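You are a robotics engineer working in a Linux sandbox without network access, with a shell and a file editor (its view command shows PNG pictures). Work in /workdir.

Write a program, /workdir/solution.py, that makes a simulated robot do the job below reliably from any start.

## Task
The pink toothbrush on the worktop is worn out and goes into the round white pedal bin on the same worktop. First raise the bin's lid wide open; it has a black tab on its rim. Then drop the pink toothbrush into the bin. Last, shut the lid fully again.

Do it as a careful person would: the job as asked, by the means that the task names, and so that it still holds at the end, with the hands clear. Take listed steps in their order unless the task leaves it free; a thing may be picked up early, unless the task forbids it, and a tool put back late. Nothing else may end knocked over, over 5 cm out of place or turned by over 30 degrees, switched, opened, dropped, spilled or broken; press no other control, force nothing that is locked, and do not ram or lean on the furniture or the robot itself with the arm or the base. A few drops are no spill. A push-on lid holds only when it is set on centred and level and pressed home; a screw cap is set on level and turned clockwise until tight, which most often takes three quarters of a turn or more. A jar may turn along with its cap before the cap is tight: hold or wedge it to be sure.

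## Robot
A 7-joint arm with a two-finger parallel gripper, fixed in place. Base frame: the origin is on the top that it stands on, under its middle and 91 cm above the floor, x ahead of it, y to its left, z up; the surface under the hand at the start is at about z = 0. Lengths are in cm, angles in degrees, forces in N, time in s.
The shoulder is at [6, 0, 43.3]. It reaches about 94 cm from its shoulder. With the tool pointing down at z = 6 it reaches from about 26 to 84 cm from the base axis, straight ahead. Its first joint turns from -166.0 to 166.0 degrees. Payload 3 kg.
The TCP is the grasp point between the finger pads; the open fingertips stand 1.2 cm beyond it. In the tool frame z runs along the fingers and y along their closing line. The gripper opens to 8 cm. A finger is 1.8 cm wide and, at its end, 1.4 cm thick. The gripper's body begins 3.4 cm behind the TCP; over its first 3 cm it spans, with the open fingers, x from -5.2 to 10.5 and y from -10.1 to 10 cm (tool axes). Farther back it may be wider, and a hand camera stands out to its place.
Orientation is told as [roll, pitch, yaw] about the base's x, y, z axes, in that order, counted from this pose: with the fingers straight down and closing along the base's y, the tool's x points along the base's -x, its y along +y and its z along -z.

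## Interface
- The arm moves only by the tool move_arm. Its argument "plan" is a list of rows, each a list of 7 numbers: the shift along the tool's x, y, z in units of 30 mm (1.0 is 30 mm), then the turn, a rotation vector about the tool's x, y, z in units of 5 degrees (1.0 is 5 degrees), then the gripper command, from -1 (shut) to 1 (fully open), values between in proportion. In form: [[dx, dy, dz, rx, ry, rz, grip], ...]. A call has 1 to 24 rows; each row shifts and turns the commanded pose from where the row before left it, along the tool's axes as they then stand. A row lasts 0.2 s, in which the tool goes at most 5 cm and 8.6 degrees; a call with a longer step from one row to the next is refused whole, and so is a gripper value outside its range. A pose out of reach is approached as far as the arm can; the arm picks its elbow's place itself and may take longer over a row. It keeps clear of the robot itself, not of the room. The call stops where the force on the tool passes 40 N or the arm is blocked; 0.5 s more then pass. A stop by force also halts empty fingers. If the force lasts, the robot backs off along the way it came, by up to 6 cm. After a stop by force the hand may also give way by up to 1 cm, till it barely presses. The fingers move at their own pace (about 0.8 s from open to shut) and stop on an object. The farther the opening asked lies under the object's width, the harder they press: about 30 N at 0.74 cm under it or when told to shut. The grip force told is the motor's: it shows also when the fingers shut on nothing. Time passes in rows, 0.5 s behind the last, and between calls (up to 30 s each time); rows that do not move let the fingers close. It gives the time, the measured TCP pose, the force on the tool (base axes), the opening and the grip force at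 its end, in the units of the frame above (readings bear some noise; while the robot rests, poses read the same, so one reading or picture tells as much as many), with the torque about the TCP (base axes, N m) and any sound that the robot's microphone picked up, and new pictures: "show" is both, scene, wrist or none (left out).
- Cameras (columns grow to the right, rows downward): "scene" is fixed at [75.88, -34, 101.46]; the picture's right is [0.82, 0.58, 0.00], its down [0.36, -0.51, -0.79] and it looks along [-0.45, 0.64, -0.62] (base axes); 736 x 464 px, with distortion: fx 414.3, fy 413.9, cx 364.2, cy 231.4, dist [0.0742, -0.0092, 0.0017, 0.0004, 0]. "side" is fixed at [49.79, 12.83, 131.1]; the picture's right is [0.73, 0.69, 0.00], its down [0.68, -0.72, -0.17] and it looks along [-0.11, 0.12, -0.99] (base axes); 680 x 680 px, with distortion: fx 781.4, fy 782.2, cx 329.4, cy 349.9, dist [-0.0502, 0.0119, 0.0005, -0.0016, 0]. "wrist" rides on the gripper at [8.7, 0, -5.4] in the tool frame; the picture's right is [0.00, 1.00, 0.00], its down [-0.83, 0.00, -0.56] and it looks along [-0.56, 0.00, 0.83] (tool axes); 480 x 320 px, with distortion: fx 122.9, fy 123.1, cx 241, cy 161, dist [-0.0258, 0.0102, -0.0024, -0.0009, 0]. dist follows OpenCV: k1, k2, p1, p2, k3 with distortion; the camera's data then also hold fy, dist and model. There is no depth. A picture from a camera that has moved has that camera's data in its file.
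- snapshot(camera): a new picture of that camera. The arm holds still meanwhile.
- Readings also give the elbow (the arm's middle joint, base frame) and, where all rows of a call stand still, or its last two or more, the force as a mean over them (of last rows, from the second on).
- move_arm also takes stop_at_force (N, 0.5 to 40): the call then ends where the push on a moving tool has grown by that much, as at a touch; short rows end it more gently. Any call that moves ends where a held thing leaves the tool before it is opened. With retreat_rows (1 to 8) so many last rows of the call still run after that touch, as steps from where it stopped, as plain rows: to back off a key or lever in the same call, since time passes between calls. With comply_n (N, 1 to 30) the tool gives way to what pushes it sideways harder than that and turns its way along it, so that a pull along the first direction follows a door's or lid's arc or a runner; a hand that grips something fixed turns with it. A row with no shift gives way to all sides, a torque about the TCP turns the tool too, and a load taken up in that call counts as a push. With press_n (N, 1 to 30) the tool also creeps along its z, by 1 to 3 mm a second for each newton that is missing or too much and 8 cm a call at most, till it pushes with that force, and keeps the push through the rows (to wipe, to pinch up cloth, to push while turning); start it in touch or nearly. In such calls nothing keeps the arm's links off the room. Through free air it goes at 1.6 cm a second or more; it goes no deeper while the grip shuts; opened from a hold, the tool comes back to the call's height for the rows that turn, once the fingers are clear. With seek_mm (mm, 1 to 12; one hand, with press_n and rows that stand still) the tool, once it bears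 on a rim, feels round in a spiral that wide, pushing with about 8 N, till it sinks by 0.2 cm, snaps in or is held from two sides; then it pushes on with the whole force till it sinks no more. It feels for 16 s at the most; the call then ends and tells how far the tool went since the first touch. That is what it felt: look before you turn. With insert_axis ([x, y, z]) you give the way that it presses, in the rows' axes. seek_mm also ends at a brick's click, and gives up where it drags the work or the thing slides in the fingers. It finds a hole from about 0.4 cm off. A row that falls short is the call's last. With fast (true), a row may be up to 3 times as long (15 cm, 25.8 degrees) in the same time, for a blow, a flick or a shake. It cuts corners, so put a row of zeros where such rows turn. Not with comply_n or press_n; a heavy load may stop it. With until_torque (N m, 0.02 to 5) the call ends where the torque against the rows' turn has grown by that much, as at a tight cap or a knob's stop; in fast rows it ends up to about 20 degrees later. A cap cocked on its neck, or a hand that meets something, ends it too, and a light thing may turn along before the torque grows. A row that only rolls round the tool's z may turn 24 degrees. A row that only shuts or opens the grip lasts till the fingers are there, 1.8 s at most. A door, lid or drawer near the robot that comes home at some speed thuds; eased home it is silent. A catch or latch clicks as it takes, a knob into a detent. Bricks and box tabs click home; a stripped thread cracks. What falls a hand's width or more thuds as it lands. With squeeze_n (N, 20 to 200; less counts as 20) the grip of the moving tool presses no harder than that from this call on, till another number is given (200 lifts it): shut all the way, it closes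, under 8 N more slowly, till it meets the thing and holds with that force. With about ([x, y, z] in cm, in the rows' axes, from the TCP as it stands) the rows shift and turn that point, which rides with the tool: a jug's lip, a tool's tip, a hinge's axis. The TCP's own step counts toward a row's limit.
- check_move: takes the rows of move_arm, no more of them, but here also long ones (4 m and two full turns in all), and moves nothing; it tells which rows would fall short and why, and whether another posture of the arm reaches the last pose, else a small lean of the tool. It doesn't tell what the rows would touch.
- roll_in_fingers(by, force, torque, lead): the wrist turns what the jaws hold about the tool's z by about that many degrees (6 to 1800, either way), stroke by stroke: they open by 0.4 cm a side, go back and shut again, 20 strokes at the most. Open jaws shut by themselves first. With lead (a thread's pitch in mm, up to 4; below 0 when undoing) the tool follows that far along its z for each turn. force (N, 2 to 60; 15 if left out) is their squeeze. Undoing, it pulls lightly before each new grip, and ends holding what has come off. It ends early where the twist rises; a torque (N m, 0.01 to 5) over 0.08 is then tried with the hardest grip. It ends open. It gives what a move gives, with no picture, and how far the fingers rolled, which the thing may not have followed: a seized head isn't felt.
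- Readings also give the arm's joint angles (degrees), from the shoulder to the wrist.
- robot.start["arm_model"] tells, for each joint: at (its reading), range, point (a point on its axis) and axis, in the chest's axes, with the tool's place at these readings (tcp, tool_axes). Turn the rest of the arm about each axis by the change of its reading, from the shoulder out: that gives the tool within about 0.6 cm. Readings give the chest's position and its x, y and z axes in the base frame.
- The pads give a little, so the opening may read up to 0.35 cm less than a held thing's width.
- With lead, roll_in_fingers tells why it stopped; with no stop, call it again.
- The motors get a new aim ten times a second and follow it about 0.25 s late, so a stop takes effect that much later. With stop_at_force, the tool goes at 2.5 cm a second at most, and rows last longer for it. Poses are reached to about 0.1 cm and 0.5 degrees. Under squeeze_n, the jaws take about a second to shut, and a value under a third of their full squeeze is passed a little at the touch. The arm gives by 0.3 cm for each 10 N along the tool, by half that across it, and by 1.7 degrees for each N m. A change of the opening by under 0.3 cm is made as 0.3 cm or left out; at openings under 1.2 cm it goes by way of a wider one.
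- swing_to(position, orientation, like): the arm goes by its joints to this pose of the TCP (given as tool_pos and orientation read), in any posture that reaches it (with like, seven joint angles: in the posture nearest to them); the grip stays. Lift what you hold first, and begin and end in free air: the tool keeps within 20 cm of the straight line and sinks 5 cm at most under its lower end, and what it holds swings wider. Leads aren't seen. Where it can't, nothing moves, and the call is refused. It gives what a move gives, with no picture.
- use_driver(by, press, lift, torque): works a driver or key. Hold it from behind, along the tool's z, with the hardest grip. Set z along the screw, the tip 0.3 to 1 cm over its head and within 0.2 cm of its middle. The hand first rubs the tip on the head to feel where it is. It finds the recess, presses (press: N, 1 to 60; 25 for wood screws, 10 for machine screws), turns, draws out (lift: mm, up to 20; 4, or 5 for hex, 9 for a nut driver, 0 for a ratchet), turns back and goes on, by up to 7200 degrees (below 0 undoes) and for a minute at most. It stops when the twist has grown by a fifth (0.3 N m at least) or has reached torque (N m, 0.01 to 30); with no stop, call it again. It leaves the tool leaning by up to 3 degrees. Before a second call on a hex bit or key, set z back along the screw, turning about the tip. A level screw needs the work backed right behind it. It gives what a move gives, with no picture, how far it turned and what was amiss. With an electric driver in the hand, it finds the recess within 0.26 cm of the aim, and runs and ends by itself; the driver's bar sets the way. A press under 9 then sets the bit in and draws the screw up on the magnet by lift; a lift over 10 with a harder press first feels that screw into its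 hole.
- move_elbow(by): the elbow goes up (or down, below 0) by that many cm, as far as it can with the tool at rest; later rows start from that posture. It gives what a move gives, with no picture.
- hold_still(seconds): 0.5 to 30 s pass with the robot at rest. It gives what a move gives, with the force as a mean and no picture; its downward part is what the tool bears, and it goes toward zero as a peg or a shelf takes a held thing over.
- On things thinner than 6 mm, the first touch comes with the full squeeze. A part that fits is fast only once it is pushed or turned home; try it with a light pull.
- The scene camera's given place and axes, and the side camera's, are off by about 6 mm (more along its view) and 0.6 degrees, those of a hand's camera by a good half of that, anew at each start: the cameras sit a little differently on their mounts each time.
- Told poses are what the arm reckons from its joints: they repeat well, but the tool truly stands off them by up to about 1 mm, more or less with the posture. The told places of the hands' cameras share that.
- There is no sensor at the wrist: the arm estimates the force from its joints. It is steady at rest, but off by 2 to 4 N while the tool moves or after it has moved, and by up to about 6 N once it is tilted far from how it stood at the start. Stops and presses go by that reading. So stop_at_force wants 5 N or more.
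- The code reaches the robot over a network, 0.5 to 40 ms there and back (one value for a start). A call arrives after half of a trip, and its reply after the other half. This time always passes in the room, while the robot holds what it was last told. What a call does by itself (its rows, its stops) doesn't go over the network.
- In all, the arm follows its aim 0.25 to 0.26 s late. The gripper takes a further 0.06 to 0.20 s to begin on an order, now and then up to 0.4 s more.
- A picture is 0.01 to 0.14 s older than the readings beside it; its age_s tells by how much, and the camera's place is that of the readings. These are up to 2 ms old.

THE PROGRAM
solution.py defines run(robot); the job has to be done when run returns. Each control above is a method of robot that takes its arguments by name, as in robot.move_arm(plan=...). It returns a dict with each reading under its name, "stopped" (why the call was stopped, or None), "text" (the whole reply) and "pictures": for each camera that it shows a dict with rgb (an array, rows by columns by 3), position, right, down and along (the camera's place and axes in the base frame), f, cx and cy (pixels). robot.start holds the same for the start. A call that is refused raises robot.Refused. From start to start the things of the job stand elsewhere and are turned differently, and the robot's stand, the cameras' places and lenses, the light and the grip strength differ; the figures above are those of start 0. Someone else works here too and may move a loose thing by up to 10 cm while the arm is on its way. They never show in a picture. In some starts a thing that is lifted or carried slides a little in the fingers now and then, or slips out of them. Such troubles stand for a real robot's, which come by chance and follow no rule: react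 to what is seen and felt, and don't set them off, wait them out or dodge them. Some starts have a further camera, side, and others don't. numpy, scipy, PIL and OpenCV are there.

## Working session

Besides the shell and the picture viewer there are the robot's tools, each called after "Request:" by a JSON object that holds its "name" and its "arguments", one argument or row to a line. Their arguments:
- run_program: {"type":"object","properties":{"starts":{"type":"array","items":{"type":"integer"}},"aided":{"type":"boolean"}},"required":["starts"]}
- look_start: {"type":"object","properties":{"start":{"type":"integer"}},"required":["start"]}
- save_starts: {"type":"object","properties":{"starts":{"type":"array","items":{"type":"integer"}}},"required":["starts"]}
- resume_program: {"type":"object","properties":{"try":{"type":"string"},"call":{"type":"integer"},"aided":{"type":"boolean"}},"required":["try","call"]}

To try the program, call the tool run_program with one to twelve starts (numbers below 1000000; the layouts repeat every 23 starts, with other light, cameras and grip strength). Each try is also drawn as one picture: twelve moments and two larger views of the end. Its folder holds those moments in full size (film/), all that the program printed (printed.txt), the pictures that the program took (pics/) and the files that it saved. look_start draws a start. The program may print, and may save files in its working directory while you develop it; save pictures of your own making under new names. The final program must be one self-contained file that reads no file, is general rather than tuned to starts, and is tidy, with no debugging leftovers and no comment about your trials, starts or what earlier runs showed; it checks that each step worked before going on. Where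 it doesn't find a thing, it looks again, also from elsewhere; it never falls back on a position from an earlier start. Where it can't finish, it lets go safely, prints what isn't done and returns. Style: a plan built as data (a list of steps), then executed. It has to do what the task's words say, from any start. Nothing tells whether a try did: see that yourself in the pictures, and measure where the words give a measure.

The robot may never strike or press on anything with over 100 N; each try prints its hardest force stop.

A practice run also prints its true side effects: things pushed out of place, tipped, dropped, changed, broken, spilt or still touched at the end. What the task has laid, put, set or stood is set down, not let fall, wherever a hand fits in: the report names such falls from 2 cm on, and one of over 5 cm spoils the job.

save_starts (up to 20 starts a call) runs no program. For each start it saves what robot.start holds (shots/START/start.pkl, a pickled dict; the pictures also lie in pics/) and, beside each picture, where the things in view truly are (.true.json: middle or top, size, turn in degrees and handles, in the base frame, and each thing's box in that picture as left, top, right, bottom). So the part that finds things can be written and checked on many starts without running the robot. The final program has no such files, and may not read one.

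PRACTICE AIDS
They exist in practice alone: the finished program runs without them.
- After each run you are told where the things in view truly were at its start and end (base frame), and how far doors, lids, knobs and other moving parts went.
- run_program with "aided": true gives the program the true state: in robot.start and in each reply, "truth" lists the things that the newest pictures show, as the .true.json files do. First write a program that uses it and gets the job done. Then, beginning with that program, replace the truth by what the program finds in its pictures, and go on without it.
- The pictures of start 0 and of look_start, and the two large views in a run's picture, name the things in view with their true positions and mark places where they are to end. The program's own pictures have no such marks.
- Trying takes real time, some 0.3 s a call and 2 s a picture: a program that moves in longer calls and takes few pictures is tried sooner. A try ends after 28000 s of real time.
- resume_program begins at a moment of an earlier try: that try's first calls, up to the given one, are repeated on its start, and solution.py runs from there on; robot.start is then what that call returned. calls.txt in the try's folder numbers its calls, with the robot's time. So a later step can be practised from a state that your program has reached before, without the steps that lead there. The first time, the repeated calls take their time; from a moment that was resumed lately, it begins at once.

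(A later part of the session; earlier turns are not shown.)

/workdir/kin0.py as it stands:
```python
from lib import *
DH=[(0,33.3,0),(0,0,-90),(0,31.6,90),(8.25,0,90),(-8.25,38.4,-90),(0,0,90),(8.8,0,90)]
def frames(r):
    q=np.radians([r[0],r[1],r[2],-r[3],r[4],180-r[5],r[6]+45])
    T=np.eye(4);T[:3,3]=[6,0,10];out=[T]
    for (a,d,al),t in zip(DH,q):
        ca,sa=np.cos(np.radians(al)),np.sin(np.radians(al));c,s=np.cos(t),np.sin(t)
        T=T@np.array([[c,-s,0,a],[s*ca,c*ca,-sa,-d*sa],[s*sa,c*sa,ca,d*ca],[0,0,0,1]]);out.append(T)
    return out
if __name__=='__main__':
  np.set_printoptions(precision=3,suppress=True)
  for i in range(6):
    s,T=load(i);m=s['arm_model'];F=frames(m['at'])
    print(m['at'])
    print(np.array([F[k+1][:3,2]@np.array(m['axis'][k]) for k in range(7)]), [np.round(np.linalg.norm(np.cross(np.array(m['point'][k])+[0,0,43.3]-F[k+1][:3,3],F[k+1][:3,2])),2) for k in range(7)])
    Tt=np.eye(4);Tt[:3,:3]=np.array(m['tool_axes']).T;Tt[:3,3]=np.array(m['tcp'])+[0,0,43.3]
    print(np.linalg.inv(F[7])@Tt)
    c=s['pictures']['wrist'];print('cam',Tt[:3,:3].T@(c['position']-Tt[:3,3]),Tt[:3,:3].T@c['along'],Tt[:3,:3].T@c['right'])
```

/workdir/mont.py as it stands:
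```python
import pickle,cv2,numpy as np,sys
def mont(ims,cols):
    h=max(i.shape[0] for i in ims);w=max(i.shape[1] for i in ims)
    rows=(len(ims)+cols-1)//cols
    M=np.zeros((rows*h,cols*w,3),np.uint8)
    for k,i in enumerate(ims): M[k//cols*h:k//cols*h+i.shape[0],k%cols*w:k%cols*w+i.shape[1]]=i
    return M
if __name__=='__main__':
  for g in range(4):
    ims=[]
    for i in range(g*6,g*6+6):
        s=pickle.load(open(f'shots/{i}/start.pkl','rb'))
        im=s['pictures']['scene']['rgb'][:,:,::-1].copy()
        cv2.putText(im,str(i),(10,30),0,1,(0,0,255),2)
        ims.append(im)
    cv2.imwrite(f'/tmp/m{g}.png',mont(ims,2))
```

View /tmp/a.png

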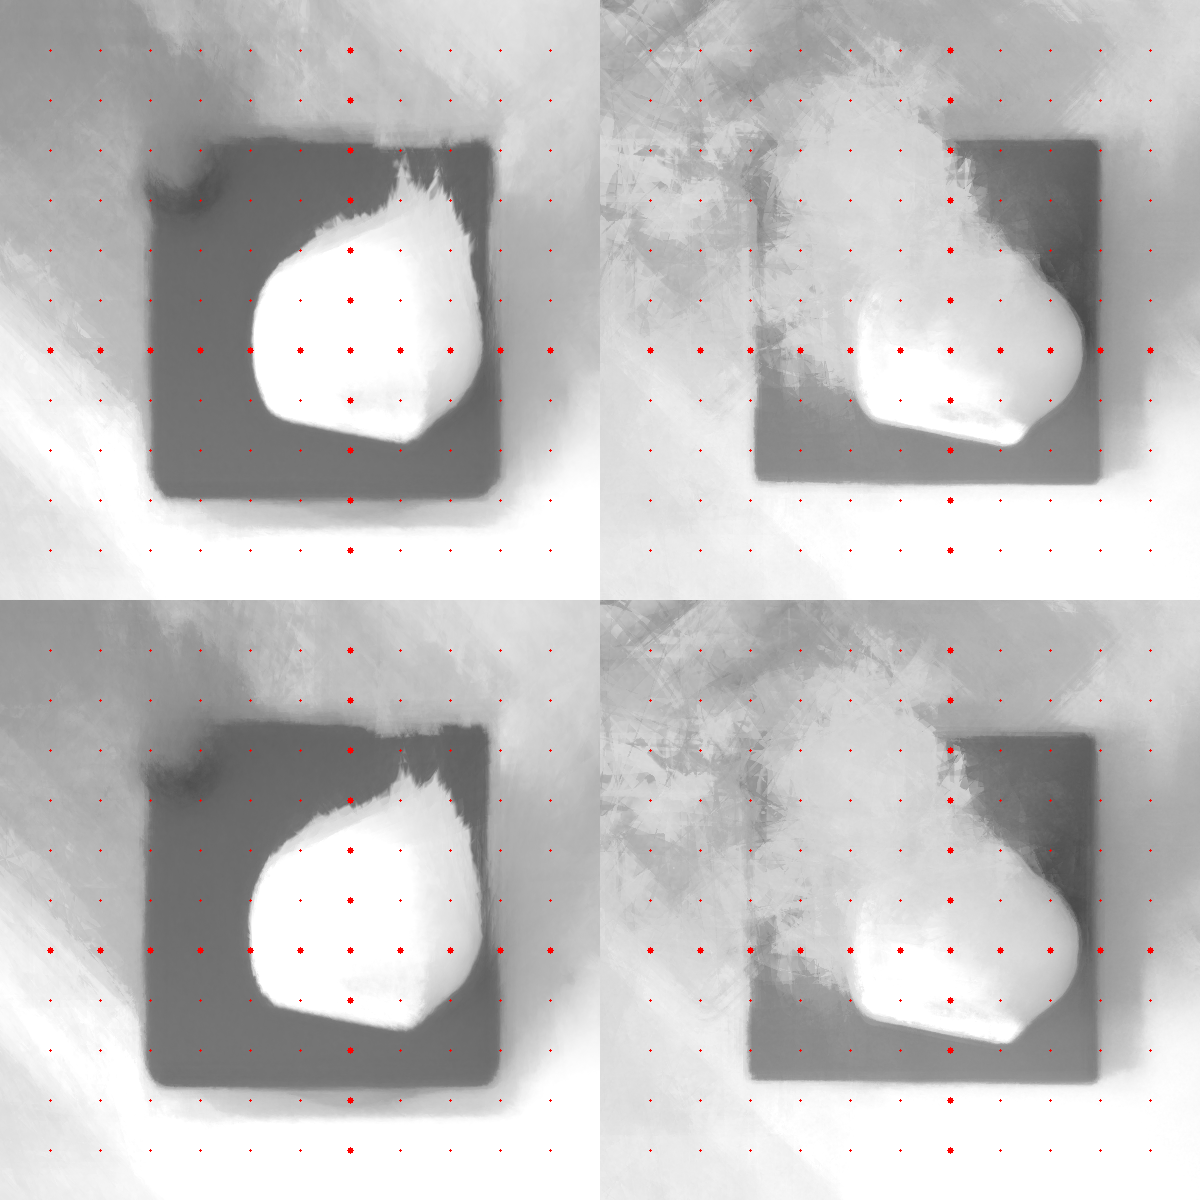

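View /tmp/b.png

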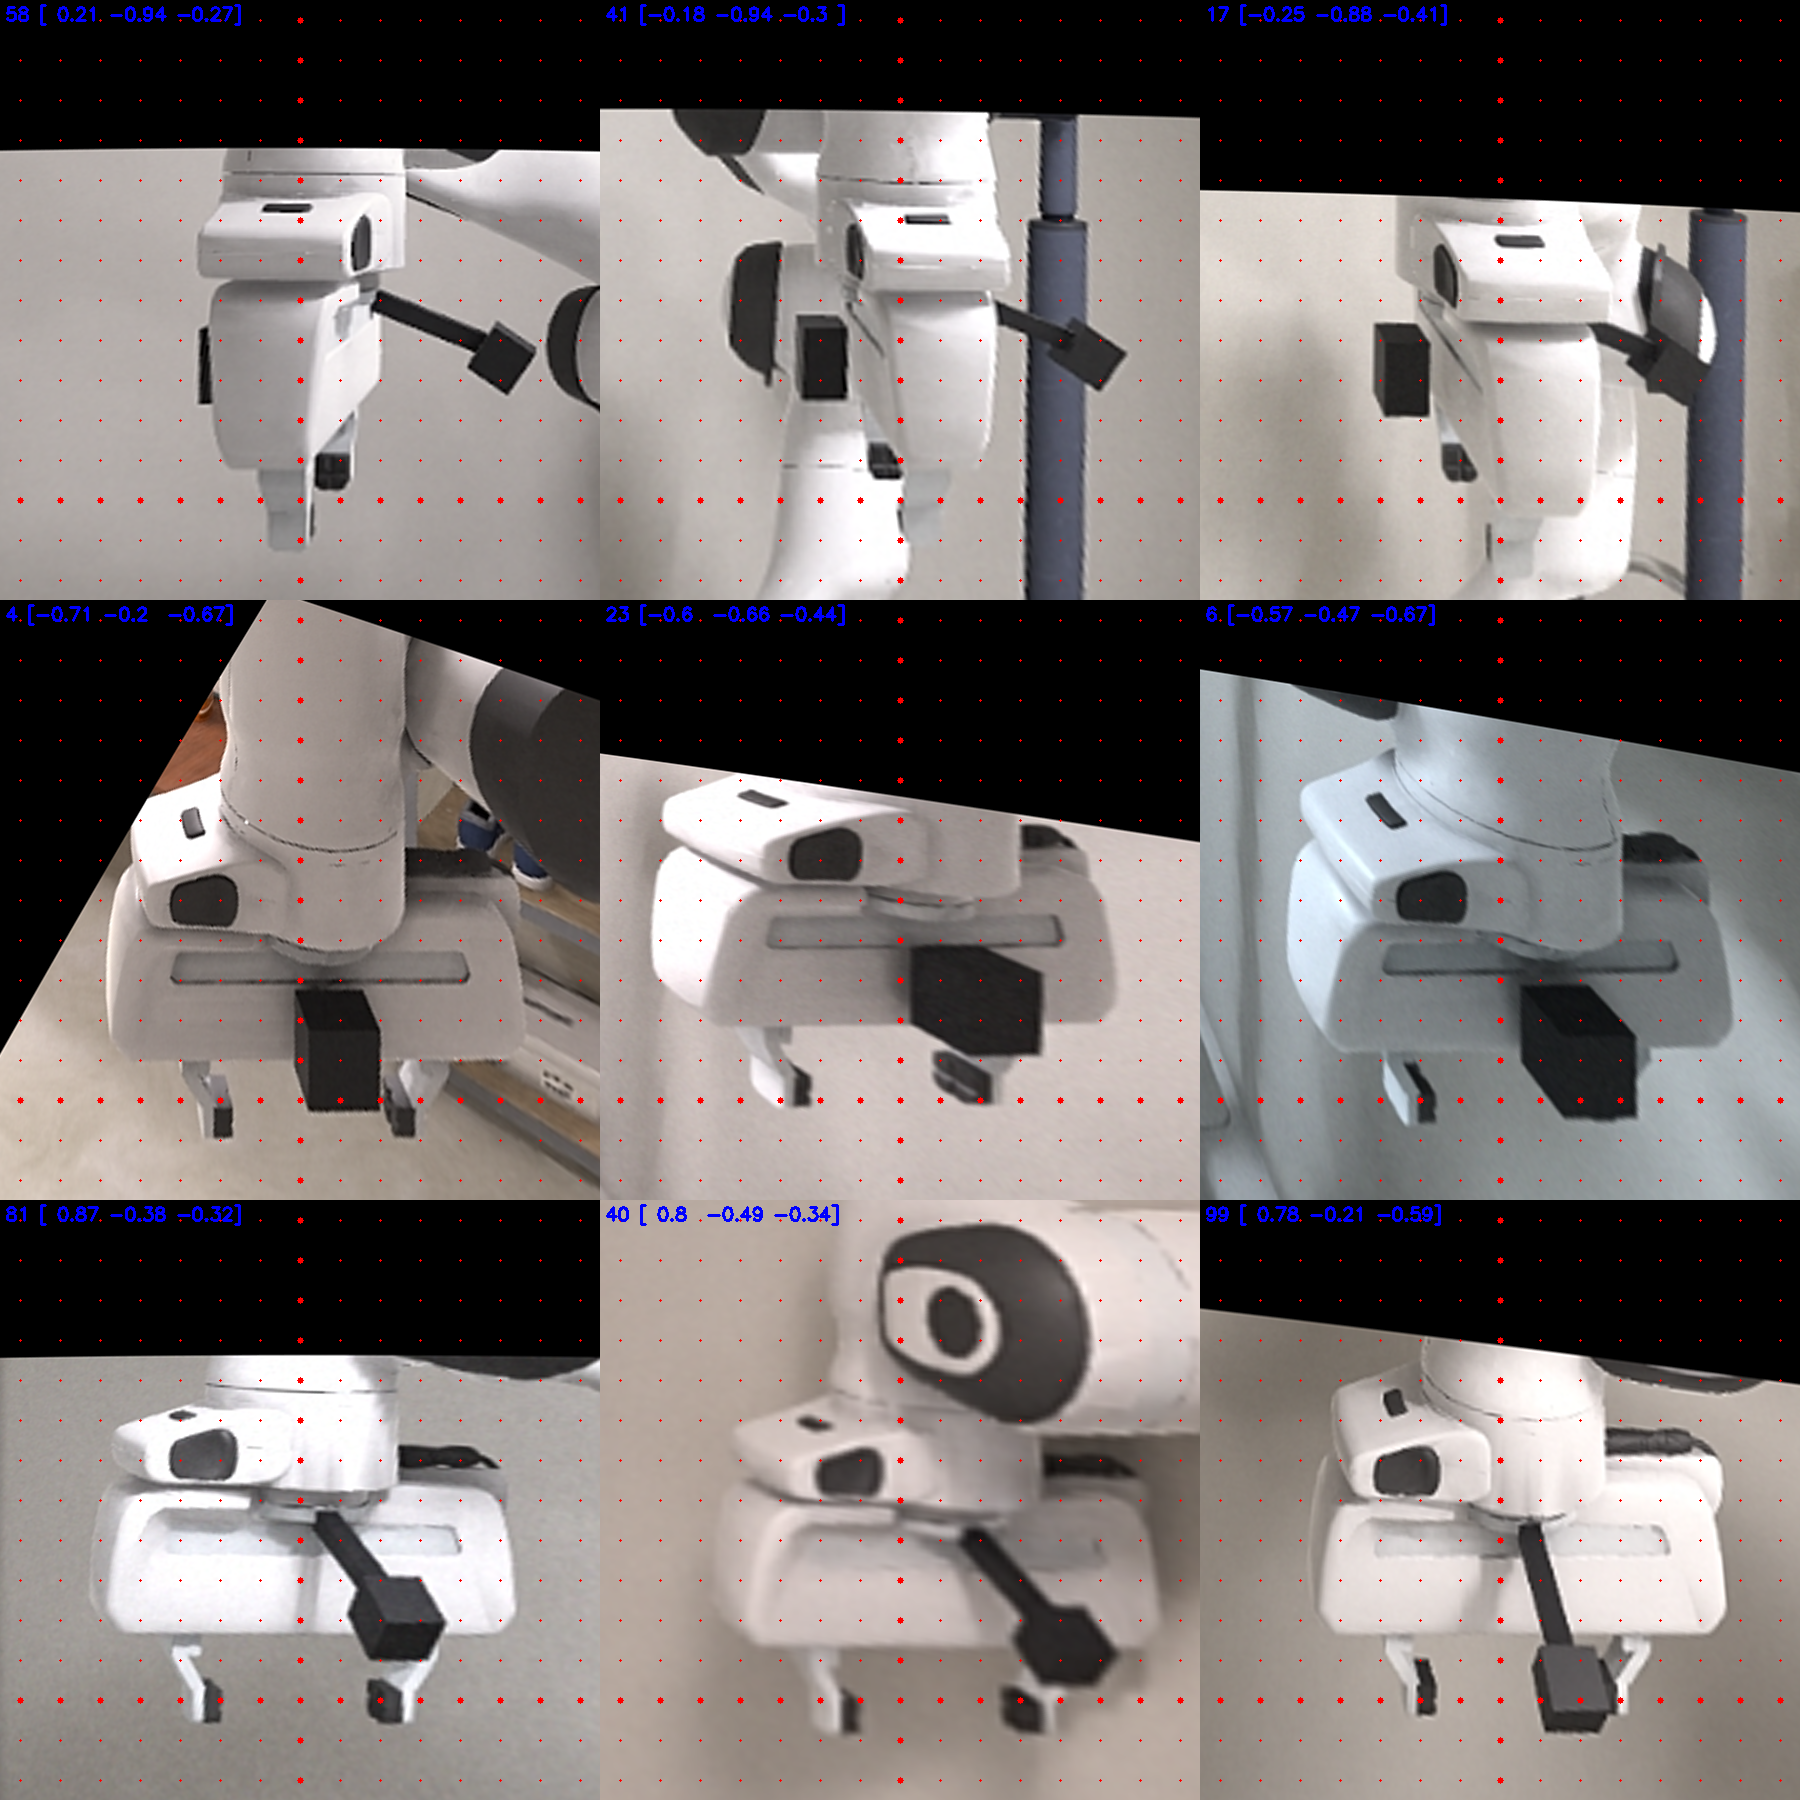

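```bash
cd /workdir; ls; cat lib.py; cat base.py; cat k.py; cat ov.py | head -80
```

```text
base.py
e1.py
e2.py
e3.py
e4.py
e5.py
ikfit.py
k.py
kin0.py
lib.py
m2.py
m3.py
m4.py
m5.py
m6.py
m7.py
mont.py
ov.py
pics
runs
shots
show.py
solution.py
start0
tab.py
wt0.py
wt1.py
import pickle,json,glob,numpy as np,cv2
from mont import mont
def load(i):
    s=pickle.load(open(f'/workdir/shots/{i}/start.pkl','rb'))
    T={}
    for f in glob.glob(f'/workdir/shots/{i}/pics/*.true.json'):
        for t in json.load(open(f))['things']: T[t['name']]=t
    return s,T
def proj(c,P):
    P=np.atleast_2d(np.asarray(P,float))-np.asarray(c['position'])
    z=P@np.asarray(c['along']);x=P@np.asarray(c['right'])/z;y=P@np.asarray(c['down'])/z
    k1,k2,p1,p2,k3=c['dist'];r=x*x+y*y;g=1+r*(k1+r*(k2+r*k3))
    return np.c_[c['f']*(x*g+2*p1*x*y+p2*(r+2*x*x))+c['cx'],c['fy']*(y*g+p1*(r+2*y*y)+2*p2*x*y)+c['cy']]
def ray(c,uv):
    uv=np.atleast_2d(np.asarray(uv,float))
    K=np.array([[c['f'],0,c['cx']],[0,c['fy'],c['cy']],[0,0,1]])
    n=cv2.undistortPointsIter(uv.reshape(-1,1,2),K,np.asarray(c['dist'],float),None,None,(3,50,1e-6)).reshape(-1,2)
    return n[:,:1]*np.asarray(c['right'])+n[:,1:]*np.asarray(c['down'])+np.asarray(c['along'])
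def onz(c,uv,z):
    d=ray(c,uv);p=np.asarray(c['position'])
    return p+d*((z-p[2])/d[:,2:])
def ortho(c,z,x0,x1,y0,y1,res,R=np.eye(2),o=(0,0)):
    xs=np.arange(x0,x1,res);ys=np.arange(y1,y0,-res)
    X,Y=np.meshgrid(xs,ys)
    P=np.c_[np.c_[X.ravel(),Y.ravel()]@R.T+o,np.full(X.size,z)]
    uv=proj(c,P).astype(np.float32).reshape(*X.shape,2)
    return cv2.remap(np.ascontiguousarray(c['rgb'][:,:,::-1]),uv[...,0],uv[...,1],cv2.INTER_CUBIC)
import numpy as np, cv2, pickle
from scipy.spatial.transform import Rotation as Rot
R0=np.diag([-1.,1,-1])
def pose(r): return np.array(r['tool_pos'],float), Rot.from_euler('xyz',r['orientation'],degrees=True).as_matrix()@R0
def rows(p,R,way,grip,step=3.0,turn=6.0):
    out=[]
    for p1,R1 in way:
        rv=Rot.from_matrix(R.T@R1).as_rotvec()
        n=max(1,int(np.ceil(max(np.linalg.norm(p1-p)/step,np.degrees(np.linalg.norm(rv))/turn))))
        d=(p1-p)/n
        for k in range(n):
            out.append([*(R.T@d/3),*(np.degrees(rv)/n/5),grip]);R=R@Rot.from_rotvec(rv/n).as_matrix()
        p=p1
    return [[float(v) for v in r] for r in out]
class B:
    def __init__(s,robot): s.r=robot;s.last=robot.start;s.g=1.0
    def rep(s,tag):
        l=s.last;print(tag,'t',l['clock'],l['tool_pos'],l['orientation'],'F',l['contact_force'],'T',l['torque'],'w',l['gripper_width'],l['gripper_force'],'q',l['joint angles'],l['stopped'],[x for x in l['text'].split('\n') if 'sound' in x or 'hear' in x])
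    def go(s,way,tag='',step=3.0,turn=6.0,**k):
        rr=rows(*pose(s.last),way,s.g,step,turn)
        for i in range(0,len(rr),24):
            s.last=s.r.move_arm(plan=rr[i:i+24],**k);s.rep(tag)
            if s.last['stopped']: break
    def grip(s,g,**k):
        s.g=g;s.last=s.r.move_arm(plan=[[0,0,0,0,0,0,g]],**k);s.rep('grip')
    def truth(s,cam='scene'):
        r=s.r.snapshot(camera=cam);t=r.get('truth');return t
def things(t):
    if isinstance(t,dict): t=t.get('things',t)
    return {x['name']:x for x in t}
DH=[(0,33.3,0),(0,0,-90),(0,31.6,90),(8.25,0,90),(-8.25,38.4,-90),(0,0,90),(8.8,0,90)]
TT=np.eye(4);_c=np.sqrt(.5);TT[:3,:3]=[[-_c,-_c,0],[_c,-_c,0],[0,0,1]];TT[2,3]=20.7
def frames(r):
    q=np.radians([r[0],r[1],r[2],-r[3],r[4],180-r[5],r[6]+45])
    T=np.eye(4);T[:3,3]=[6,0,10];out=[T]
    for (a,d,al),t in zip(DH,q):
        ca,sa=np.cos(np.radians(al)),np.sin(np.radians(al));c,s=np.cos(t),np.sin(t)
        T=T@np.array([[c,-s,0,a],[s*ca,c*ca,-sa,-d*sa],[s*sa,c*sa,ca,d*ca],[0,0,0,1]]);out.append(T)
    out.append(T@TT)
    return out
def eul(R): return [float(v) for v in Rot.from_matrix(R@R0).as_euler('xyz',degrees=True)]
from kin0 import *
SP={
1:[(0,-7,0,6),(0,-2,0,6),(0,0,-12,6),(0,0,-17,6)],
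2:[(0,0,2,6),(0,0,7,6),(0,-7,2,5.5),(0,-12,0,6),(0,-17,0,6)],
3:[(0,0,-6,5.5),(0,0,-10,6),(4,2,-3,5.5),(8.25,5.8,0,5.6),(8.25,2,0,5.6)],
4:[(0,0,2,5.6),(0,0,5.8,5.6),(-4,3,2,5.5),(-8.25,9.5,0,6),(-8.25,6,0,5.5)],
5:[(0,3,0,5),(0,8,0,5),(0,0,-22,6),(0,4,-18,4.5),(0,7.5,-14,3.5),(0,8.5,-10,3.5),(0,9,-5.5,3.5)],
6:[(0,0,0.9,5),(4.4,0,0,5),(8.8,3.5,0,5),(8.8,-1.5,0,4.6)],
7:[(0,0,7,4.5),(3.3,3.3,8.2,3),(5,5,8.5,2.6)],
}
HAND=[(0,y,z,2.8) for y in(-7.6,-3.8,0,3.8,7.6) for z in (-6,-8.2)]+[(10.2,0,-6.9,2.4),(6.5,0,-8.5,1.3),(-3.5,0,-5.5,2.6)]+[(0,s*4.7,z,1.1) for s in(-1,1) for z in(0.3,-1.5,-3)]
Tt=np.eye(4);c=np.sqrt(.5);Tt[:3,:3]=[[-c,-c,0],[c,-c,0],[0,0,1]];Tt[2,3]=20.7
ims=[]
for i,cn in [(1,'scene'),(2,'scene'),(7,'scene'),(8,'scene'),(13,'scene'),(6,'scene'),(15,'scene'),(21,'scene')]:
    s,T=load(i);c=s['pictures'][cn];F=frames(s['joint angles']);F.append(F[7]@Tt)
    im=cv2.resize(c['rgb'][:,:,::-1],None,fx=1.3,fy=1.3)
    for k,L in list(SP.items())+[(8,HAND)]:
        for x,y,z,r in L:
            P=(F[k]@[x,y,z,1])[:3];uv=proj(c,P)[0]*1.3;d=(P-c['position'])@c['along']
            cv2.circle(im,tuple(uv.astype(int)),int(1.3*r*c['f']/d),[(0,0,255),(0,160,0),(255,0,0)][k%3],1)
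    for z in (7.5,10):
        pts=proj(c,[(-17,-15,z),(15,-15,z),(15,19,z),(-17,19,z)])*1.3
        cv2.polylines(im,[pts.astype(np.int32)],True,(0,255,255),1)
    ims.append(im)
cv2.imwrite('/tmp/a.png',mont(ims[:4],2));cv2.imwrite('/tmp/b.png',mont(ims[4:],2))
```

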